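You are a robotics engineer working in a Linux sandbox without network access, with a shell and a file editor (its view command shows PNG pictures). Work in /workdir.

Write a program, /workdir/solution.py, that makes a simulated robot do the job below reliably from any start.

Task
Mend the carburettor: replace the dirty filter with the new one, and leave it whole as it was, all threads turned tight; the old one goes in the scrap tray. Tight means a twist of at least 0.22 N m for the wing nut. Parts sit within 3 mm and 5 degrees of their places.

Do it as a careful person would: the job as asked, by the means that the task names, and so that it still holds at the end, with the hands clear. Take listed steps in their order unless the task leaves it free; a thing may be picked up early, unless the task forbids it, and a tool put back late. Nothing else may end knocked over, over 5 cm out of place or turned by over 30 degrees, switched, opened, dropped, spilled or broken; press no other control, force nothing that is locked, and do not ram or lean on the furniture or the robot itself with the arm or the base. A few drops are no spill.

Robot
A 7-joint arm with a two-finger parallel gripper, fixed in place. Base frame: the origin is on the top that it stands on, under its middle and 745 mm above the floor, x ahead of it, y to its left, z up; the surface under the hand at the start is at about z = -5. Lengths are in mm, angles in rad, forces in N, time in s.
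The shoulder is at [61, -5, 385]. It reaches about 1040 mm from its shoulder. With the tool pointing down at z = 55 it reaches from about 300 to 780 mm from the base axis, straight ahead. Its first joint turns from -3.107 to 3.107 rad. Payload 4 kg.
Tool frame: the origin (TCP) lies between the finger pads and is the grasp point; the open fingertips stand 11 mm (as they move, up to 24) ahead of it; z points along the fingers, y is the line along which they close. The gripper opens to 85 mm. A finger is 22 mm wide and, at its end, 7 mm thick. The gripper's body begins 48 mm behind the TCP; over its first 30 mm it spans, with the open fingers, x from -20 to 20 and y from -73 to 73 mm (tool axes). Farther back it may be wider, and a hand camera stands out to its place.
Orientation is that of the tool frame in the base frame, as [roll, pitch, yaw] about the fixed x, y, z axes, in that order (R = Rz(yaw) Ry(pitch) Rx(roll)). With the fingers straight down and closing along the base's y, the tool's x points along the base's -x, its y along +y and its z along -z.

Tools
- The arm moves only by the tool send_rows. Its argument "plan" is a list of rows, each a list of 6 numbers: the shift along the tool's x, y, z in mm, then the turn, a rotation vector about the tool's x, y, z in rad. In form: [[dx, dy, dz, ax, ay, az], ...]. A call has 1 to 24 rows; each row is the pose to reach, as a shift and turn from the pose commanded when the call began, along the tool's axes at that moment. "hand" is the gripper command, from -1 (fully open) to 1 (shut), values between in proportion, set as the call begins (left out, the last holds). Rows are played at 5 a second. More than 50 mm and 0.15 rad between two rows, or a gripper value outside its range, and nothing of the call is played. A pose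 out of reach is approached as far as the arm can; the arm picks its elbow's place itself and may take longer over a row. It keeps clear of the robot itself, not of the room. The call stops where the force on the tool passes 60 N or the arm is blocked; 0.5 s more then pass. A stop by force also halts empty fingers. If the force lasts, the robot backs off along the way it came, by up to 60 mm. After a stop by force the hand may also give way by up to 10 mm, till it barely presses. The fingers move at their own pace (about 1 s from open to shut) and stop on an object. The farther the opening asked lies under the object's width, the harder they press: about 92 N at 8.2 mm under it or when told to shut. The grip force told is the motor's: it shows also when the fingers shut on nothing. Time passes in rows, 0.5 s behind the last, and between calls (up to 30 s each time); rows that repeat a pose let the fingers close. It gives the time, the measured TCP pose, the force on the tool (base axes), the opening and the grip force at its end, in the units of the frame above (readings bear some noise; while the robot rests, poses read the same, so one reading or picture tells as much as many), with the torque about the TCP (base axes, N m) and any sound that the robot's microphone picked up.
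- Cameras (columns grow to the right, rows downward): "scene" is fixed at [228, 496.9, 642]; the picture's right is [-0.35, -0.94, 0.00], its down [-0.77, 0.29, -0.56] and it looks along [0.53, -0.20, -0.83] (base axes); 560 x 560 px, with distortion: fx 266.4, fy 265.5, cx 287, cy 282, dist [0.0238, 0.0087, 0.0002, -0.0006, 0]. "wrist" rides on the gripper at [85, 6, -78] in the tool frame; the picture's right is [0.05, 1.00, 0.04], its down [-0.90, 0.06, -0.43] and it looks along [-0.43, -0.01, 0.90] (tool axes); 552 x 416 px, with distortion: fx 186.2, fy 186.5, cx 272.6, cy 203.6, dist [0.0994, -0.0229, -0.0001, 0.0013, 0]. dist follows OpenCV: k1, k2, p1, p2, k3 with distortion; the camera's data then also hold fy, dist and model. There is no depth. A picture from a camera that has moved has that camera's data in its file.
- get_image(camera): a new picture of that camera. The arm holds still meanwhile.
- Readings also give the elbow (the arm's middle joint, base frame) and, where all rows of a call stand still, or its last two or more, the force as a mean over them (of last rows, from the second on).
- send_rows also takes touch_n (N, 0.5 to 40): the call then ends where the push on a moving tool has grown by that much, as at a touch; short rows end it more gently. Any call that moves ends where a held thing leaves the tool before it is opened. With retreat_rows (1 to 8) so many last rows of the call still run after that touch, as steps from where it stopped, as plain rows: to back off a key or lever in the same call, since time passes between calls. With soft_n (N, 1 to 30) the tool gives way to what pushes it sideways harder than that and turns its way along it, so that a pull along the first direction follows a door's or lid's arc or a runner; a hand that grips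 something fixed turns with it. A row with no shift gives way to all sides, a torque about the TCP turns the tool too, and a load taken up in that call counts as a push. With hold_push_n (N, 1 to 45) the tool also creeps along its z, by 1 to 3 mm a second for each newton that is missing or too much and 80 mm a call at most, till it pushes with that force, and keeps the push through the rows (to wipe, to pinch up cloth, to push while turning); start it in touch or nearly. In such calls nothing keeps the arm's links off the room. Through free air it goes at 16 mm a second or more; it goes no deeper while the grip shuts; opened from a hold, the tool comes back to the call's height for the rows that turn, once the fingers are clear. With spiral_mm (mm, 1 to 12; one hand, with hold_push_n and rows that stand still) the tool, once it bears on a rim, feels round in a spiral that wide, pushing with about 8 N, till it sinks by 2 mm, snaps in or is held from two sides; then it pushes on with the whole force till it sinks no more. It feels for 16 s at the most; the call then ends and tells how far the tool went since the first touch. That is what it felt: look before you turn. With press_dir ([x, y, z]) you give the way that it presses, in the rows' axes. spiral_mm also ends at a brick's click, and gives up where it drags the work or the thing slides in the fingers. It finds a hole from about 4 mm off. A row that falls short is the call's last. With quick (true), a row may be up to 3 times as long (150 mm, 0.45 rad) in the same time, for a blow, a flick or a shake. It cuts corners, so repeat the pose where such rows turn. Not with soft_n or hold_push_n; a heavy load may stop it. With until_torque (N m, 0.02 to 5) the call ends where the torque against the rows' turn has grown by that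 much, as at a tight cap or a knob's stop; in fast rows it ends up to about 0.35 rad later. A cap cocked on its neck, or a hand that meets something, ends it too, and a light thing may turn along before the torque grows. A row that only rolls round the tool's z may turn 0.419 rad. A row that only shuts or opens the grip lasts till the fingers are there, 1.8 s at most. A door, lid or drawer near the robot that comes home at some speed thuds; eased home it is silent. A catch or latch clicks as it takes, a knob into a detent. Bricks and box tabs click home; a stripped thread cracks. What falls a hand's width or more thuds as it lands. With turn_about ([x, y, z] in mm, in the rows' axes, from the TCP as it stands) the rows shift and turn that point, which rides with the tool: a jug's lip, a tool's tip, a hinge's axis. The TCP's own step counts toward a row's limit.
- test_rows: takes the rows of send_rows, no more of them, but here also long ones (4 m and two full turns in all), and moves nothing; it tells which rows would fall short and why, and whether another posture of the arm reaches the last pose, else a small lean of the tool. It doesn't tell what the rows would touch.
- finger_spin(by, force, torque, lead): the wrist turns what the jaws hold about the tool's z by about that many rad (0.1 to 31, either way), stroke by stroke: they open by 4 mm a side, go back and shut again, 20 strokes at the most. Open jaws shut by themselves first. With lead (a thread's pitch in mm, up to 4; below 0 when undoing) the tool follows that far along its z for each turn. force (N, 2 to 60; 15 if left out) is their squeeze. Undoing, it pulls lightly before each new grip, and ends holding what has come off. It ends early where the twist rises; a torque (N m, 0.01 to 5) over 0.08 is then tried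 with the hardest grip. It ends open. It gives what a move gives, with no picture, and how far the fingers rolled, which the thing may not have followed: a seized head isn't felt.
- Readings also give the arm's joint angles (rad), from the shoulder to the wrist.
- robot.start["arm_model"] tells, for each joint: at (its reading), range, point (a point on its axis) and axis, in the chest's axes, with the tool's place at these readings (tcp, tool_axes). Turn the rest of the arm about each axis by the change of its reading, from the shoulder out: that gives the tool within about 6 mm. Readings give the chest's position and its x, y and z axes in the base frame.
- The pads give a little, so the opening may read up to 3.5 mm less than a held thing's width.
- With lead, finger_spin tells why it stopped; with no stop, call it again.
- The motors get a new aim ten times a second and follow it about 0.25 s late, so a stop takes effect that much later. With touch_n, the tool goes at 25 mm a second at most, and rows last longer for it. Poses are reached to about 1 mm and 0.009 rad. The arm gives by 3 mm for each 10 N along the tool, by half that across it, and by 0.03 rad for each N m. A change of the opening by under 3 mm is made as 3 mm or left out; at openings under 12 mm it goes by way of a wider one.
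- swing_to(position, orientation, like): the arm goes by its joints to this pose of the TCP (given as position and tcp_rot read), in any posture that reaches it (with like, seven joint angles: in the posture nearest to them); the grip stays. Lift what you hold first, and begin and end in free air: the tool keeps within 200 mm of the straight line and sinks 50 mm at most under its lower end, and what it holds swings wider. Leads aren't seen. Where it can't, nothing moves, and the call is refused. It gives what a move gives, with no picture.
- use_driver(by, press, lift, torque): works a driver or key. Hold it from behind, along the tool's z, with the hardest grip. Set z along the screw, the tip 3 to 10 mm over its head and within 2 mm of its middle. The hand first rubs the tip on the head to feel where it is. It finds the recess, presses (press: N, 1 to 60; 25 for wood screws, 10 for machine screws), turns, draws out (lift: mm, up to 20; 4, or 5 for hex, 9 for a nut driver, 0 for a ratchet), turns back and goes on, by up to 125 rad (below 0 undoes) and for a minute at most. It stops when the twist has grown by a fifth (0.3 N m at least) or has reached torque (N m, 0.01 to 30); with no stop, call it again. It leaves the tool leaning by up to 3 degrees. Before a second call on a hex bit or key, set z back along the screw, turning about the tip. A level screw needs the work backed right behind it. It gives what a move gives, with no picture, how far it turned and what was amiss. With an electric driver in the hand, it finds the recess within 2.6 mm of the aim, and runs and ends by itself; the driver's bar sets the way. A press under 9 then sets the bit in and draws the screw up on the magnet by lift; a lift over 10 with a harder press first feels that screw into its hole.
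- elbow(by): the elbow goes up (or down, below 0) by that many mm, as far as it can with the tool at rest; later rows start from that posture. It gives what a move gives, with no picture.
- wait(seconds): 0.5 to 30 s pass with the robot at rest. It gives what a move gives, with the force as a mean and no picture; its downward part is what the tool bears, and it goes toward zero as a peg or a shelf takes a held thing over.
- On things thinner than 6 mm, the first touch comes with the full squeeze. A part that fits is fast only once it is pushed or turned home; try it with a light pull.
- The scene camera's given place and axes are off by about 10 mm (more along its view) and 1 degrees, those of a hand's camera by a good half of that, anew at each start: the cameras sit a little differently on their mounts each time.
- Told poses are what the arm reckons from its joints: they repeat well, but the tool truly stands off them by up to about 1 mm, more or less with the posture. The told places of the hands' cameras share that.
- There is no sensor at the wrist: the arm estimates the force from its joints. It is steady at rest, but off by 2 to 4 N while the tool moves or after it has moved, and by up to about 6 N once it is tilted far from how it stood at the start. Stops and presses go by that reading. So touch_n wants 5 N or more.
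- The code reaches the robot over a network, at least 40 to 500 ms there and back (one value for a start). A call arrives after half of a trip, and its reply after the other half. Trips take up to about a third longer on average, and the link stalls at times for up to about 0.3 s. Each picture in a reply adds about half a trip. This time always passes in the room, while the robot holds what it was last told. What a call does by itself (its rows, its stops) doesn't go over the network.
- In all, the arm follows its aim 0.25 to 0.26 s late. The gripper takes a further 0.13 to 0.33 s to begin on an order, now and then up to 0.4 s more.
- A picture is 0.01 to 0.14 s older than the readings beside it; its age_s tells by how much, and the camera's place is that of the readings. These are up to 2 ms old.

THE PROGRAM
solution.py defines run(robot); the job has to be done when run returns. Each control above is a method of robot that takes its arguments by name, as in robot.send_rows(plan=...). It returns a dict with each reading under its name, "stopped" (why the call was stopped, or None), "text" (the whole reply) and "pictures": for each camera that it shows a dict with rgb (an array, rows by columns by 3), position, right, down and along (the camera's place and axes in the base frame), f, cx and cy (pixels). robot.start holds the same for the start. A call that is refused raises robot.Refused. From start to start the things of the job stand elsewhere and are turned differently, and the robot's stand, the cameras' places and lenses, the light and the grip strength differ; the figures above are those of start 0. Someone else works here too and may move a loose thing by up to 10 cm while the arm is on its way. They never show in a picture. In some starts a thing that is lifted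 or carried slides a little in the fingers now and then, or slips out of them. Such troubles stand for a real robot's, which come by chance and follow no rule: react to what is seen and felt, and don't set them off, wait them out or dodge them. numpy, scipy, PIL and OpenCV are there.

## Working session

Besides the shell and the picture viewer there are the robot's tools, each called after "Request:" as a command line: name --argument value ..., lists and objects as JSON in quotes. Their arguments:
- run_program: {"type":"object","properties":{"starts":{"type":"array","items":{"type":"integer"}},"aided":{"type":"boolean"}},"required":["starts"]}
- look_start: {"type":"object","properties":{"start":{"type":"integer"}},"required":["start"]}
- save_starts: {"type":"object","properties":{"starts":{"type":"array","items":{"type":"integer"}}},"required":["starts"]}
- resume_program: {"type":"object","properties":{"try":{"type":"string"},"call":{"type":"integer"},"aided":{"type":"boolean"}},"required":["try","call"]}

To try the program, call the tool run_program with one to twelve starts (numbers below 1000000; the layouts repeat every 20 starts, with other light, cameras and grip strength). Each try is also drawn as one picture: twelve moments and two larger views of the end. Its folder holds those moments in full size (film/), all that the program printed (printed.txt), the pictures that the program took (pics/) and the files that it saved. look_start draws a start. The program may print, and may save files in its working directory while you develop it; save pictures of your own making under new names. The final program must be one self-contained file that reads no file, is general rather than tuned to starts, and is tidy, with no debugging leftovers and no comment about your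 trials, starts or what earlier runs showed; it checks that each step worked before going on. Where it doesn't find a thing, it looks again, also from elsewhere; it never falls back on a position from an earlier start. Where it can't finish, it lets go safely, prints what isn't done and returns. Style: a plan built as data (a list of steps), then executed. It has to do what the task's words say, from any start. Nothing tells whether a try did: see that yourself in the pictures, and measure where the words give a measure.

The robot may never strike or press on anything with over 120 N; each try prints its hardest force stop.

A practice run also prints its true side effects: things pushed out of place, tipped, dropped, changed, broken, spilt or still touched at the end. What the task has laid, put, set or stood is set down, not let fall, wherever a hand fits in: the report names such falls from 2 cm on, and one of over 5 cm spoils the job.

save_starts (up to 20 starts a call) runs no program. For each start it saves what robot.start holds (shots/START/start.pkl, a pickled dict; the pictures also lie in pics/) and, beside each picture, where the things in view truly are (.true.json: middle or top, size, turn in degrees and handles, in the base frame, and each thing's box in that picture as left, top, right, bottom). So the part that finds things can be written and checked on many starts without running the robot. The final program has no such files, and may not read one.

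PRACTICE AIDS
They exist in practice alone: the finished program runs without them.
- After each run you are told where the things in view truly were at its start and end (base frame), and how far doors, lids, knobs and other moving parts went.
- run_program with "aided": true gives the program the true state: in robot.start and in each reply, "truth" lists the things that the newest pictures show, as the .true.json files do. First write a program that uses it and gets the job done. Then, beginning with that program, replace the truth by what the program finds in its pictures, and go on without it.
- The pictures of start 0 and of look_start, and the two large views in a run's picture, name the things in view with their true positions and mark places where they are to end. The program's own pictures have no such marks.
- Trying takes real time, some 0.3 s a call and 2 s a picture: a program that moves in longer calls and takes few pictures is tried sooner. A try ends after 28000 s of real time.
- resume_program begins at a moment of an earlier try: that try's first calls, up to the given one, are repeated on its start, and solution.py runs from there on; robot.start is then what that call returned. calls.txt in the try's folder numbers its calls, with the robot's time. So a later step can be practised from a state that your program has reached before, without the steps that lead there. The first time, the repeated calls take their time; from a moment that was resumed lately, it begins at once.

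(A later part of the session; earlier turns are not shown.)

```bash
cd /workdir && ls src dev && cat dev/build.sh && diff -r /tmp/src_033 src
```

```text
dev:
build.sh
cal.pkl
calib.py
data.py
e.sh
e1.py
e2.py
e3.py
e4.py
e5.py
e6.py
e7.py
e8.py
e9.py
ed.py
hook.py
lib0.py
lib1.py
mont.py
n1.py
n2.py
nutset.py
pics.py
quiet.py
r1.py
r2.py
replay.py
resume.py
ringset.py
s.sh
sheet.py
slideset.py
t.sh
x1.py
x2.py
x3.py
x4.py
x5.py

src:
a_geometry.py
b_fit.py
c_lid.py
d_nut.py
e_ring.py
f_bench.py
g_arm.py
h_parts.py
i_job.py
#!/bin/bash
cd /workdir
if [ "$1" = final ]; then cat src/*.py > solution.py; else cat src/*.py dev/hook.py "$@" > solution.py; fi
python3 -c "import solution"; rm -rf __pycache__
diff -r /tmp/src_033/f_bench.py src/f_bench.py
21c21
<     LOW, TALL = 60.0, 275.0
---
>     LOW, TALL, HOLLOW = 60.0, 275.0, 140.0
80a81,87
>     def open_around(self, point):
>         """If something lies at this point on a stand's base, the stand is hollow around it."""
>         if self.covers(point + UP * self.LOW):
>             heights = np.arange(len(self.space))[:, None, None] * self.STEP[2] + self.z - point[2]
>             distances = np.hypot(length((self.points - point)[..., :2]), heights)
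>             self.space = np.maximum(self.space, self.HOLLOW - distances)
> 
91a99,107
> 
>     def covers(self, point):
>         """Whether the chart has something at this point."""
>         return self.clearance(point[None])[0] < 0
> 
>     def overhangs(self, points):
>         """Whether the space gets tight on the way up from these points."""
>         above = np.min([self.clearance(points + UP * rise) for rise in range(15, 300, 15)], axis=0)
>         return above < np.minimum(self.clearance(points), 12) - 0.5
diff -r /tmp/src_033/h_parts.py src/h_parts.py
198c198
<     def __init__(self, name, pose, lid):
---
>     def __init__(self, name, pose, lid, bench):
200c200,201
<         self.lid, self.stud, self.run_out, self.missed = lid, pose.p, 0.0, False
---
>         self.lid, self.bench = lid, bench
>         self.stud, self.run_out, self.missed = pose.p, 0.0, False
234c235
<         for yaw, lean in product(np.arange(12) * PI / 6, (0.0, 0.3, -0.3, 0.55, 0.75)):
---
>         for yaw, lean in product(np.arange(12) * PI / 6, (0.0, 0.3, -0.3, 0.55, -0.55, 0.75)):
239a241,249
>     def contrast(self, view, pose):
>         """How well a nut in this pose stands out by its grey from the wood, from 0 to 1."""
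>         (shape, level, _), points = NUT_OUTLINES[nut_roll(pose)], grid(24, 20, 1.0)
>         top = pose.p - nut_stance(nut_roll(pose), pose.scale).p + UP * level * pose.scale
>         plane = flat(top, np.arctan2(*pose.rot[1::-1, 0]), pose.scale)
>         warmth, pinkness = self.bench.compare(view.sample(plane.out(points)))
>         wood, grey, depth = warmth > 0.6, (warmth < 0.6) & (pinkness > -0.3), shape(points)
>         return max(grey[depth > 0.7].mean() + wood[np.abs(depth + 6) < 2].mean() - 1, 0.0)
> 
240a251
>         """It may lie on the rim of a stand's base; what shows farther in is only print."""
243c254
<             floor = at_height(view.camera.p, scene.bench.z + height * scale)
---
>             floor = at_height(view.camera.p, self.bench.z + height * scale)
247,249c258,261
<                 on_stand = scene.bench.clearance(pose.p + HERE + UP * 110)[0] < 0
<                 if score > (0.3 if height else 0.38) and -3 < step < 12 and not on_stand:
<                     found.append((score - length((pose.p - self.pose.p)[:2]) / 3000,
---
>                 printed = self.bench.covers(pose.p + UP * (110 if height else 220))
>                 if score > (0.3 if height else 0.38) and -3 < step < 12 and not printed:
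>                     distance = length((pose.p - self.pose.p)[:2])
>                     found.append((score + 0.1 * self.contrast(view, pose) - distance / 3000,
264c276,277
<         if score > max(outline + 0.08, 0.3 if on_lid else 0.5):
---
>         enough = 0.3 if on_lid else 0.41 if self.contrast(view, fallen) > 0.6 else 0.5
>         if score > max(outline + 0.08, enough):
338c351,353
<             if np.isfinite(at_start):
---
>             tool = part.pose.carry(grip.tool)
>             hand = tool.out(hand_points(grip.open_to))
>             if np.isfinite(at_start) and within_reach(tool, self.way_out(part, hand)):
366c381
<         """The least level shift that brings these points out from under the carburettor."""
---
>         """The least level shift that brings these points out from under anything."""
368c383
<         for distance in range(0, 80, 4):
---
>         for distance in range(0, 80, 2):
370c385,386
<             out = (self.plate.outside(under + shifts[:, None]) > 6).all(axis=1)
---
>             out = (self.plate.outside(under + shifts[:, None]) > 7).all(axis=1)
>             out &= ~self.bench.overhangs(points + shifts[:, None]).any(axis=1)
373c389
<         raise Trouble(f"the {part.name} is caught under the carburettor")
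---
>         raise Trouble(f"the {part.name} is caught under something")
diff -r /tmp/src_033/i_job.py src/i_job.py
123a124
>         self.scene.bench.open_around(part.pose.p)
485c486
<             guess = Nut(name, replace(self.seat, p=place), self.lid)
---
>             guess = Nut(name, replace(self.seat, p=place), self.lid, self.scene.bench)
489c490
<             nuts.append(Nut(name, pose, self.lid))
---
>             nuts.append(Nut(name, pose, self.lid, self.scene.bench))
```

```bash
cd /workdir && cat src/f_bench.py src/h_parts.py
```

```text
# ---------------------------------------------------------------------------------- the bench

def tints(rgb):
    """Warmth and pinkness of colours, whatever their brightness."""
    red, green, blue = np.moveaxis(np.log(rgb + 3), -1, 0)
    return red - blue, red + blue - 2 * green


def opened(mask, size):
    disc = cv2.getStructuringElement(cv2.MORPH_ELLIPSE, (size, size))
    return cv2.morphologyEx(mask.astype(np.uint8), cv2.MORPH_OPEN, disc) > 0


def signed_distance(mask):
    return ndimage.distance_transform_edt(mask) - ndimage.distance_transform_edt(~mask)


class Bench:
    """The bench around the carburettor: its colour, where it is bare, and what else is on it."""
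    STEP, HALF = np.array([4.0, 4.0, 10.0]), np.array([600.0, 440.0, 0.0])
    LOW, TALL, HOLLOW = 60.0, 275.0, 140.0

    def __init__(self, frame):
        self.frame, self.z = frame, frame.p[2]
        self.points = frame.out(grid(*self.HALF[:2], self.STEP[0]))
        self.grey = self.warmth = self.pinkness = self.colour = None
        self.room = self.edge = self.space = None

    def learn_colour(self, views):
        around = np.abs(length(self.points - self.frame.p) - 200) < 80
        seen = [(view.sample(self.points), view.shows(self.points)) for view in views]
        self.grey = np.percentile(tints(np.concatenate([c[s] for c, s in seen]))[0], 15)
        near = np.concatenate([c[s & around] for c, s in seen])
        warmth, pinkness = tints(near)
        warm = warmth > (self.grey + np.median(warmth)) / 2 + 0.03
        self.colour = np.median(near[warm & (pinkness < np.percentile(pinkness[warm], 20) + 0.12)],
                                axis=0)
        self.warmth, self.pinkness = tints(self.colour)

    def compare(self, rgb):
        """Warmth from 0 (grey) to 1 (wood) and beyond, and pinkness above the wood's."""
        warmth, pinkness = tints(rgb)
        return (warmth - self.grey) / (self.warmth - self.grey), pinkness - self.pinkness

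    def is_wood(self, rgb):
        warmth, pinkness = self.compare(rgb)
        return ((warmth > 0.62) & (warmth < 2.0) & (np.abs(pinkness) < 0.2)
                & (rgb[..., 0] > 0.45 * self.colour[0]))

    def is_red(self, rgb):
        warmth, pinkness = self.compare(rgb)
        return (warmth > 0.7) & (pinkness > 0.22)

    def chart(self, views, known):
        """Chart the room on the bench, and the space above things that are not in the list.

        Small ones count as low; broad ones count as leaflet stands, which rise toward the robot.
        """
        votes = 0.0
        for view in views:
            hidden = np.any([thing.hides(view, self.points) for thing in known], axis=0)
            wood = opened(self.is_wood(view.sample(self.points, blur(view.rgb, 1.0))) | hidden, 7)
            nearness = np.exp(-length((self.points - view.camera.p)[..., :2]) / 100)
            votes += nearness * (view.shows(self.points) & ~hidden) * np.where(wood, 1, -2)
        ground = (votes > 0) | np.any([thing.outside(self.points) < 10 for thing in known], axis=0)
        labels, _ = ndimage.label(opened(ground, 7))
        ground = labels == labels[len(labels) // 2, labels.shape[1] // 2]
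        outline = cv2.convexHull(np.argwhere(ground)[:, ::-1].astype(np.int32))
        inside = cv2.fillConvexPoly(np.zeros(ground.shape, np.uint8), outline, 1) > 0
        other = np.logical_or.accumulate(inside[::-1])[::-1] & ~ground & (votes < 0)
        self.edge = signed_distance(inside)[None] * self.STEP[0]
        self.room = signed_distance(inside & ~opened(~ground, 5))[None] * self.STEP[0]

        stands = ndimage.binary_dilation(opened(other, 29), iterations=9) & other
        depth = np.cumsum(stands[::-1], axis=0)[::-1] * self.STEP[0]
        heights = np.where(stands, np.minimum(20 + 4 * depth, self.TALL),
                           opened(other, 9) * self.LOW)
        levels = np.arange(0, self.TALL + 100, self.STEP[2])[:, None, None]
        self.space = ndimage.distance_transform_edt(levels >= heights, self.STEP[::-1])

    def open_around(self, point):
        """If something lies at this point on a stand's base, the stand is hollow around it."""
        if self.covers(point + UP * self.LOW):
            heights = np.arange(len(self.space))[:, None, None] * self.STEP[2] + self.z - point[2]
            distances = np.hypot(length((self.points - point)[..., :2]), heights)
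            self.space = np.maximum(self.space, self.HOLLOW - distances)

    def cells(self, points):
        return (self.frame.into(points) + self.HALF) / self.STEP

    def read(self, chart, points):
        cells = np.moveaxis(self.cells(points)[..., ::-1], -1, 0)
        return ndimage.map_coordinates(chart, cells, order=1, mode="nearest")

    def clearance(self, points):
        if self.space is None:
            return points[..., 2] - self.z - self.TALL
        return self.read(self.space, points) - 4

    def covers(self, point):
        """Whether the chart has something at this point."""
        return self.clearance(point[None])[0] < 0

    def overhangs(self, points):
        """Whether the space gets tight on the way up from these points."""
        above = np.min([self.clearance(points + UP * rise) for rise in range(15, 300, 15)], axis=0)
        return above < np.minimum(self.clearance(points), 12) - 0.5


TRAY_HEIGHT, TRAY_FLOOR, TRAY_WALL = 30.0, 4.0, 4.0


def spot_trays(view, bench):
    """Red rectangles of a tray's size, each as the pose of its rim and its half sizes."""
    step = 2.0
    points = at_height(view.camera.p, bench.z + TRAY_HEIGHT) + grid(450, 450, step)
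    red = bench.is_red(view.sample(points, blur(view.rgb, 1.0))) & view.shows(points)
    red = opened(ndimage.binary_fill_holes(red), 13).astype(np.uint8)
    for outline in cv2.findContours(red, cv2.RETR_EXTERNAL, cv2.CHAIN_APPROX_SIMPLE)[0]:
        middle, sides, degrees = cv2.minAreaRect(outline)
        half = np.array([max(sides), min(sides)]) * step / 2 - 2.5
        rectangular = cv2.contourArea(outline) > 0.87 * np.prod(sides)
        if rectangular and 95 < half[0] < 170 and 60 < half[1] < 120:
            yaw = np.radians(degrees) + (PI / 2 if sides[1] > sides[0] else 0)
            yield flat(points[0, 0] + np.r_[middle, 0] * step, yaw), half


def match_tray(view, bench, half):
    """The pose of the rim of a tray of known size, even if something lies across it; or None."""
    def shape(points):
        return np.min(half - np.abs(points[..., :2]), axis=-1)

    below, size = Pose(at_height(view.camera.p, bench.z + TRAY_HEIGHT)), length(half) + 8
    score, pose = match_outline(view, below, shape, size, 3.0, 200, np.arange(60) * PI / 60)[0]
    _, pose = match_outline(view, pose, shape, size, 2.0, 4, np.arange(-3, 4) * 0.01)[0]
    red = bench.is_red(view.sample(pose.out(grid(*(half - 6), 6))))
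    return pose if score > 0.52 and red.mean() > 0.45 else None


# ---------------------------------------------------------------------------------- things

LEANS, ODD_LEANS = (0.0, 0.15, 0.3, 0.45, 0.6), (-0.15, -0.07, 0.07, 0.22, 0.7, 0.8, 0.9)
ALONG_PADS = np.array([10, 0, 5, 0, 0.1, 0, 0])


@dataclass(eq=False)
class Thing:
    """Something to keep clear of: a prism with rounded corners, hollow if it has a wall."""
    name: str
    pose: Pose
    half: tuple
    radius: float
    above: float = 0.0
    below: float = 0.0
    wall: float = np.inf
    bottom: float = -np.inf

    def outside(self, points):
        """Level distance from its outline."""
        pose = self.pose
        beyond = np.abs(flat(pose.p, pose.yaw, pose.scale).into(points)[..., :2]) - self.half
        core = length(np.maximum(beyond, 0)) + np.minimum(beyond.max(axis=-1), 0)
        return (core - self.radius) * pose.scale

    def span(self):
        """Its lowest and its highest level."""
        slant = np.sin(self.pose.tilt) * (self.half[0] + self.radius)
        extent = np.cos(self.pose.tilt) * np.array([-self.below, self.above]) + [-slant, slant]
        return self.pose.p[2] + extent * self.pose.scale

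    def clearance(self, points):
        gap, z, (low, high) = self.outside(points), points[..., 2], self.span()
        hollow = np.minimum(-gap - self.wall * self.pose.scale, z - low - self.bottom)
        return np.max([gap, hollow, z - high, low - z], axis=0)

    def hides(self, view, points):
        """Whether it stands between the camera and these points."""
        return np.any([(self.outside(view.onto_level(points, z)) < 4) & (points[..., 2] < z + 6)
                       for z in np.linspace(*self.span(), 3)], axis=0)

    def foot(self):
        return oval(self.half[0], self.radius, 20)[0] - UP * self.below


@dataclass(frozen=True)
class Grip:
    """The tool's pose in a part's axes; a rough grip will do to shift a part, not to fit it."""
    tool: Pose
    cost: float
    width: float
    open_to: float
    shut_to: float = 0.0
    rough: bool = False


class Part(Thing):
    """A thing to be handled.

    grips() gives the ways to hold it, spot() its rough poses in a whole picture, measure() its
    exact pose from above, and track() its pose at the fingers, be they open or shut on it.
    """
    view_height = hover = None

    def usable_grips(self, exact):
        return [grip for grip in self.grips() if not (exact and grip.rough)]

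    def haunts(self, scene):
        """The poses in which to look for it first."""
        return [self.pose]

    def stance(self):
        """Its pose at rest on a floor at the origin."""
        return Pose(UP * self.below * self.pose.scale, scale=self.pose.scale)


class Lid(Part):
    view_height, hover = 170.0, 16.0

    def __init__(self, pose):
        super().__init__("lid", pose, (LID_SPINE, 0), LID_RADIUS, 0.0, LID_SKIRT)

    def clearance(self, points):
        knob = Thing("knob", self.pose, KNOB_HALF, 0.0, KNOB_HEIGHT)
        covered = Thing("what it covers", self.pose, self.half, self.radius, 0.0, RING_HEIGHT)
        return np.minimum(covered.clearance(points), knob.clearance(points))

    def grips(self):
        for quarter, lean in product(range(4), LEANS + ODD_LEANS):
            lengthwise, odd = quarter % 2 == 0, lean in ODD_LEANS
            width = 2 * KNOB_HALF[int(lengthwise)] * self.pose.scale
            yield Grip(pads_on(UP * 10.5, 8.0, quarter * PI / 2, lean, width),
                       40 * abs(lean) + 12 * (lengthwise + odd), width, width + 19, rough=odd)

    def spot(self, view, scene):
        for height in (LID_SKIRT, LID_HEIGHT / 2, LID_HEIGHT):
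            score, pose = spot_lid(view, scene.bench.z + height, self.pose.scale)
            if score > 0.4:
                yield pose

    @staticmethod
    def first_fit(view, guess, axes, enough):
        for tip, axis in product(either_way(0.125, 6), axes):
            score, pose = match_stripes(view, guess.turned(axis * tip), 15,
                                        either_way(0.02, 3), (0.94, 0.97, 1.0, 1.03, 1.06))
            if score > 0.33:
                pose, marks = fit_lid(view, pose, freedom(10, 10, 0.1, 0.1))
                agreeing = np.abs(marks.misses(pose)) < 1
                ends = agreeing & (np.abs(marks.tangents[:, 1]) > 0.5)
                least = max(20, 0.88 * len(agreeing), enough * marks.sought)
                if agreeing.sum() > least and ends.sum() > 2:
                    return pose
        return None

    def measure(self, view, guess):
        return self.first_fit(view, guess, guess.rot.T[:2], 0.75)

    def track(self, look, guess, held):
        """Where glare hides the stripes of a held lid, its knob has to be where it was."""
        view = look()
        pose = self.first_fit(view, guess, view.tool.rot.T[1:2], 0.55)
        if pose is None and held:
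            knob = guess.out(grid(*(KNOB_HALF - 4), 2) + UP * KNOB_HEIGHT)
            return guess if np.mean(view.sample(knob, redness(view)) > 15) > 0.9 else None
        return pose


class Filter(Part):
    view_height, hover = 180.0, 14.0

    def __init__(self, name, pose, new):
        super().__init__(name, pose, (RING_SPINE, 0), RING_OUTER, 2.0, RING_HEIGHT,
                         RING_OUTER - RING_INNER)
        self.new = new

    def grips(self):
        width = self.wall * self.pose.scale
        for side, slant, way, lean in product((1, -1), either_way(0.5, 2), (1, -1), LEANS):
            outward = side * PI / 2 - side * slant
            wall = toward(outward) * RING_MIDDLE + [np.sign(slant) * RING_SPINE, 0, 0]
            yield Grip(pointing_down(wall * self.pose.scale, outward + way * PI / 2, lean),
                       40 * lean + 25 * abs(slant), width, width + 14, width - 7, bool(slant))

    def has_colour(self, view, pose, bench):
        """Both filters are of a warm colour: the new one brighter than wood, the old one not."""
        colours = view.sample(pose.out(oval(RING_SPINE, RING_MIDDLE, 60)[0]))
        bright = np.median(colours[:, 0]) > bench.colour[0] * 1.07
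        return np.mean(bench.compare(colours)[0] > 0.8) > 0.6 and bright == self.new

    def matches(self, view, bench, free):
        """Rings of its colour in a picture, each with the share of its outline that agrees."""
        for height in (RING_HEIGHT, (RING_HEIGHT + LID_HEIGHT) / 2, LID_HEIGHT):
            z = bench.z + height * self.pose.scale
            below = flat(at_height(view.camera.p, z), 0.0, self.pose.scale)
            if view.camera.p[2] - z > 120:
                found = match_outline(view, below, ring_shape, 100, 2.5,
                                      0.9 * (view.camera.p[2] - z), np.arange(30) * PI / 30)
                for rough in [p for _, p in found if self.has_colour(view, p, bench)][:1]:
                    share, pose = fit_ring(view, rough, free)
                    if share > 0.45 and self.has_colour(view, pose, bench):
                        yield share, pose

    def spot(self, view, scene):
        return best_first(self.matches(view, scene.bench, freedom(10, 10, 0.1, 0.1)))

    @staticmethod
    def best_fit(view, guesses, enough, free, **options):
        fits = []
        for guess in guesses:
            fits.append(fit_ring(view, guess, free, **options))
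            if fits[-1][0] > 0.8:
                break
        share, pose = best_of(fits)
        return pose if share > enough else None

    def measure(self, view, guess):
        guesses = (guess.turned(guess.rot @ [roll, pitch, 0])
                   for roll, pitch in product(either_way(0.2, 2), repeat=2))
        pose = self.best_fit(view, guesses, 0.7, freedom(10, 10, 0.1, 0.1))
        if pose and pose.tilt < 0.08:
            _, pose = fit_ring(view, flat(pose.p, pose.yaw, pose.scale), freedom(10, 10, 0, 0.1))
        return pose

    def track(self, look, guess, held):
        view = look()
        if not held:
            return self.best_fit(view, [guess], 0.6, freedom(10, 0, 0, 0.01), fewest=26)
        tool = view.tool
        guesses = (guess.turned(tool.rot[:, 1] * pitch, tool.out([0, 0, 15]))
                   .shifted(tool.rot @ [slide, 0, sag])
                   for pitch, slide, sag in product(either_way(0.15, 5), either_way(9, 2), (0, 8)))
        return self.best_fit(view, guesses, 0.6, ALONG_PADS, frame=tool, fewest=30)


class Nut(Part):
    view_height, hover = 125.0, 12.0

    def __init__(self, name, pose, lid, bench):
        super().__init__(name, pose, (0, 0), NUT_REACH, NUT_WING_RISE, NUT_HUB_HEIGHT)
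        self.lid, self.bench = lid, bench
        self.stud, self.run_out, self.missed = pose.p, 0.0, False

    @property
    def roll(self):
        return nut_roll(self.pose)

    def at_stud(self, pose):
        return length((pose.p - self.stud) * [1, 1, 0.1]) < 3.5 and nut_roll(pose) == UPRIGHT

    def on_thread(self, yaw):
        return flat(self.stud + UP * self.run_out, yaw, self.pose.scale)

    def stance(self):
        return nut_stance(self.roll, self.pose.scale)

    def haunts(self, scene):
        """Right under where it was last, and on its stud unless the fingers missed it there."""
        floor = Pose(at_height(self.pose.p, scene.floor(self.pose.p, self)))
        poses = [] if self.at_stud(self.pose) else [floor.carry(self.stance())]
        missed, self.missed = self.missed, False
        return poses if missed else poses + [self.on_thread(0.0)]

    def grips(self):
        """Across its hub if it stands, else from wing tip to wing tip; or roughly, anyhow."""
        hub, span = 2 * self.pose.scale * np.array([NUT_HUB_RADIUS, NUT_REACH])
        rest = self.stance()
        if self.roll == UPRIGHT:
            for yaw in (0.0, PI):
                yield Grip(pointing_down(UP * NUT_GRIP_HEIGHT, yaw).seen_from(rest), 0.0, hub, 30.0)
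        else:
            tips = at_height(rest.out(UP * NUT_TIP_RISE), 1.2)
            for lean in (-0.62, -0.5, -0.35, 0.55, 0.7, 0.85):
                tool = pads_on(tips, 2.0, np.copysign(PI / 2, lean), lean, span)
                yield Grip(tool.seen_from(rest), 0.0, span - 3, span + 12, span - 8)
        for yaw, lean in product(np.arange(12) * PI / 6, (0.0, 0.3, -0.3, 0.55, -0.55, 0.75)):
            skew = abs(np.sin(yaw))
            yield Grip(pads_on(UP * 6.5, 5.0, yaw, lean, hub).seen_from(rest),
                       3 + 20 * abs(lean) + 15 * skew, (hub + span) / 2,
                       30.0 + 12 * max(skew, np.sin(self.roll)), 8.0, True)

    def contrast(self, view, pose):
        """How well a nut in this pose stands out by its grey from the wood, from 0 to 1."""
        (shape, level, _), points = NUT_OUTLINES[nut_roll(pose)], grid(24, 20, 1.0)
        top = pose.p - nut_stance(nut_roll(pose), pose.scale).p + UP * level * pose.scale
        plane = flat(top, np.arctan2(*pose.rot[1::-1, 0]), pose.scale)
        warmth, pinkness = self.bench.compare(view.sample(plane.out(points)))
        wood, grey, depth = warmth > 0.6, (warmth < 0.6) & (pinkness > -0.3), shape(points)
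        return max(grey[depth > 0.7].mean() + wood[np.abs(depth + 6) < 2].mean() - 1, 0.0)

    def spot(self, view, scene):
        """It may lie on the rim of a stand's base; what shows farther in is only print."""
        view, scale, found = without_red(view, self.lid.pose), self.pose.scale, []
        for height, roll in product((0, LID_HEIGHT), NUT_OUTLINES):
            floor = at_height(view.camera.p, self.bench.z + height * scale)
            reach = min(0.8 * length(view.camera.p - floor), 300)
            for score, pose in match_nuts(view, floor, scale, roll, 1.0, reach):
                step = scene.floor(at_height(pose.p, floor[2] + 15), self) - floor[2]
                printed = self.bench.covers(pose.p + UP * (110 if height else 220))
                if score > (0.3 if height else 0.38) and -3 < step < 12 and not printed:
                    distance = length((pose.p - self.pose.p)[:2])
                    found.append((score + 0.1 * self.contrast(view, pose) - distance / 3000,
                                  pose.shifted(UP * step)))
        return best_first(found)[:4]

    def measure(self, view, guess):
        """On the bright lid it shows only faintly."""
        view = without_red(view, self.lid.pose)
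        floor = guess.p - nut_stance(nut_roll(guess), guess.scale).p
        (outline, standing), *others = (match_nuts(view, floor, guess.scale, roll, 0.5, 14)[0]
                                        for roll in NUT_OUTLINES)
        bore, standing = find_bore(view, standing, 3)
        if self.at_stud(standing):
            return standing if outline > 0.32 and bore > 0.12 else None
        score, fallen = best_of(others)
        on_lid = abs(self.lid.clearance(standing.out(-UP * NUT_HUB_HEIGHT))) < 2
        enough = 0.3 if on_lid else 0.41 if self.contrast(view, fallen) > 0.6 else 0.5
        if score > max(outline + 0.08, enough):
            return fallen
        return standing if outline > (0.3 if on_lid else max(0.4, 0.75 - bore)) else None

    def track(self, look, guess, held):
        """The fingers hide too much of it; their opening tells whether it is there."""
        return guess


# ---------------------------------------------------------------------------------- the scene

HERE = np.zeros((1, 3))


@dataclass
class Places:
    """Places for a part: one pose, the shifts that lead to each place, and the merit of each."""
    pose: Pose
    shifts: np.ndarray = field(default_factory=HERE.copy)
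    merits: np.ndarray = 0.0


class Scene:
    """What stands where, and where the hand and the parts fit."""

    def __init__(self, bench, plate, things):
        self.bench, self.plate, self.things = bench, plate, [plate, *things]
        self.mishaps = []

    def clearance(self, points, ignore=None, daring=0.0):
        """The least distance of each set of points from everything.

        Things of unknown height count as lower by daring, and known ones as a little smaller.
        """
        gaps = [t.clearance(points) + daring / 18 for t in self.things if t is not ignore]
        return np.min(gaps + [self.bench.clearance(points + UP * daring)], axis=(0, -1))

    def floor(self, point, part):
        """The level of what lies under a point, the part aside."""
        line = point - np.arange(0, point[2] - self.bench.z, 0.25)[:, None] * UP
        gaps = np.min([thing.clearance(line) for thing in self.things if thing is not part], axis=0)
        return line[gaps < 0, 2].max(initial=self.bench.z)

    def ease(self, part, grip, pose, shifts=HERE, daring=0.0):
        """The room around the hand at a part, as far as it matters; -inf where there is none.

        It counts for less where the hand has had a mishap.
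        """
        tool = pose.carry(grip.tool)
        reached, room = within_reach(tool, shifts), np.zeros(len(shifts))
        forearm = np.array([[0, -back, 0.8 * back - 60] for back in (80, 160)])
        points = np.r_[tool.out(hand_points(grip.open_to)),
                       wrist_place(tool) + forearm @ self.bench.frame.rot.T]
        beyond_fingers = length(points - tool.p) > 60
        if reached.any() and points[beyond_fingers, 2].min() > self.bench.z + 14:
            room[reached] = self.clearance(points + shifts[reached, None], part, daring)
        mishaps = sum(length((tool.p + shifts - other.p)[:, :2]) < 20 for other in self.mishaps
                      if length(turn_vector(tool.rot @ other.rot.T)) < 0.35)
        return np.where(room > 1, 10 * np.sqrt(np.clip(room, 0, 25)) - 15 * mishaps, -np.inf)

    def best_place(self, part, grip, options):
        """The best of the places for a part that is gripped like this, as (merit, pose)."""
        best = (-np.inf, None)
        for places in options:
            merits = places.merits + self.ease(part, grip, places.pose, places.shifts)
            if merits.max() > best[0]:
                best = (merits.max(), places.pose.shifted(places.shifts[merits.argmax()]))
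        return best

    def handling(self, part, grips, options, daring=0.0):
        """The best of the grips and the best of the places to bring a part to, or None twice."""
        best = (-np.inf, None, None)
        for grip in grips:
            at_start = self.ease(part, grip, part.pose, daring=daring)[0] - grip.cost
            tool = part.pose.carry(grip.tool)
            hand = tool.out(hand_points(grip.open_to))
            if np.isfinite(at_start) and within_reach(tool, self.way_out(part, hand)):
                merit, goal = self.best_place(part, grip, options)
                if at_start + merit > best[0]:
                    best = (at_start + merit, grip, goal)
        return best[1:]

    def free_places(self, part, stance, next_grips=()):
        """Places on the bare bench for a part to wait, if need be for one of these grips."""
        bench, foot, options = self.bench, part.foot(), []
        shifts = grid(360, 240, 12).reshape(-1, 3) @ bench.frame.rot.T
        way, reach = (length((bench.frame.p + shifts - p)[:, :2]) for p in (part.pose.p, SHOULDER))
        costs = 0.05 * way + 0.1 * np.maximum(reach - 620, 0)
        for yaw in bench.frame.yaw + np.arange(16) * PI / 8:
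            pose = flat(bench.frame.p, yaw).carry(stance)
            feet = pose.out(np.r_[foot, foot[::2] * 0.6, foot[::5] * 0.2]) + shifts[:, None]
            margins = np.min([thing.outside(feet) for thing in self.things if thing is not part]
                             + [bench.read(bench.room, feet)], axis=(0, -1))
            merits = (10 * np.sqrt(np.clip(margins, 0, 60)) - costs
                      + 0.2 * np.minimum(bench.read(bench.edge, pose.p + shifts), 130))
            merits[margins < 3] = -np.inf
            if next_grips:
                merits += np.max([self.ease(part, g, pose, shifts) - g.cost for g in next_grips], 0)
            chosen = np.argsort(-merits)[:min(np.isfinite(merits).sum(), 400)]
            if len(chosen):
                options.append(Places(pose, shifts[chosen], merits[chosen]))
        return options

    def way_out(self, part, points):
        """The least level shift that brings these points out from under anything."""
        under = points[points[:, 2] < self.plate.span()[0]]
        for distance in range(0, 80, 2):
            shifts = np.array([toward(angle) * distance for angle in np.arange(16) * PI / 8])
            out = (self.plate.outside(under + shifts[:, None]) > 7).all(axis=1)
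            out &= ~self.bench.overhangs(points + shifts[:, None]).any(axis=1)
            if out.any():
                return shifts[out][self.clearance(points + shifts[out, None], part).argmax()]
        raise Trouble(f"the {part.name} is caught under something")

    def vantage(self, point, height, aside, eye):
        """A pose of the open hand with its camera, as nearly as can be, so far off the point."""
        outward, best_pitch = azimuth(point), 0.25 if height > 150 else 0.0

        def offset(lift, pull):
            return aside + UP * (height + lift) - toward(outward) * pull

        def cost(choice):
            lift, pull, swing, lean = choice
            pitch = lean + np.arctan2(offset(lift, pull) @ toward(outward + swing), height + lift)
            near_rim = max(best_pitch - 0.1 - pitch, 0)
            return np.abs([lift, pull, swing, pitch - best_pitch, near_rim]) @ [1, 3, 20, 150, 1000]

        choices = product((0, 25, 50, 90, 140, 220), (-30, 0, 30, 60, 100, 150, 220, 300),
                          either_way(0.7, 3), (0.0, 0.12, 0.25, 0.4, 0.55))
        for lift, pull, swing, lean in sorted(choices, key=cost):
            camera = pointing_down(point + offset(lift, pull), outward + swing, lean)
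            tool = replace(camera, p=camera.out(-eye))
            if within_reach(tool) and self.clearance(tool.out(hand_points(WIDE_OPEN))) > 18:
                return tool
        raise Trouble("there is no place to look from")
```

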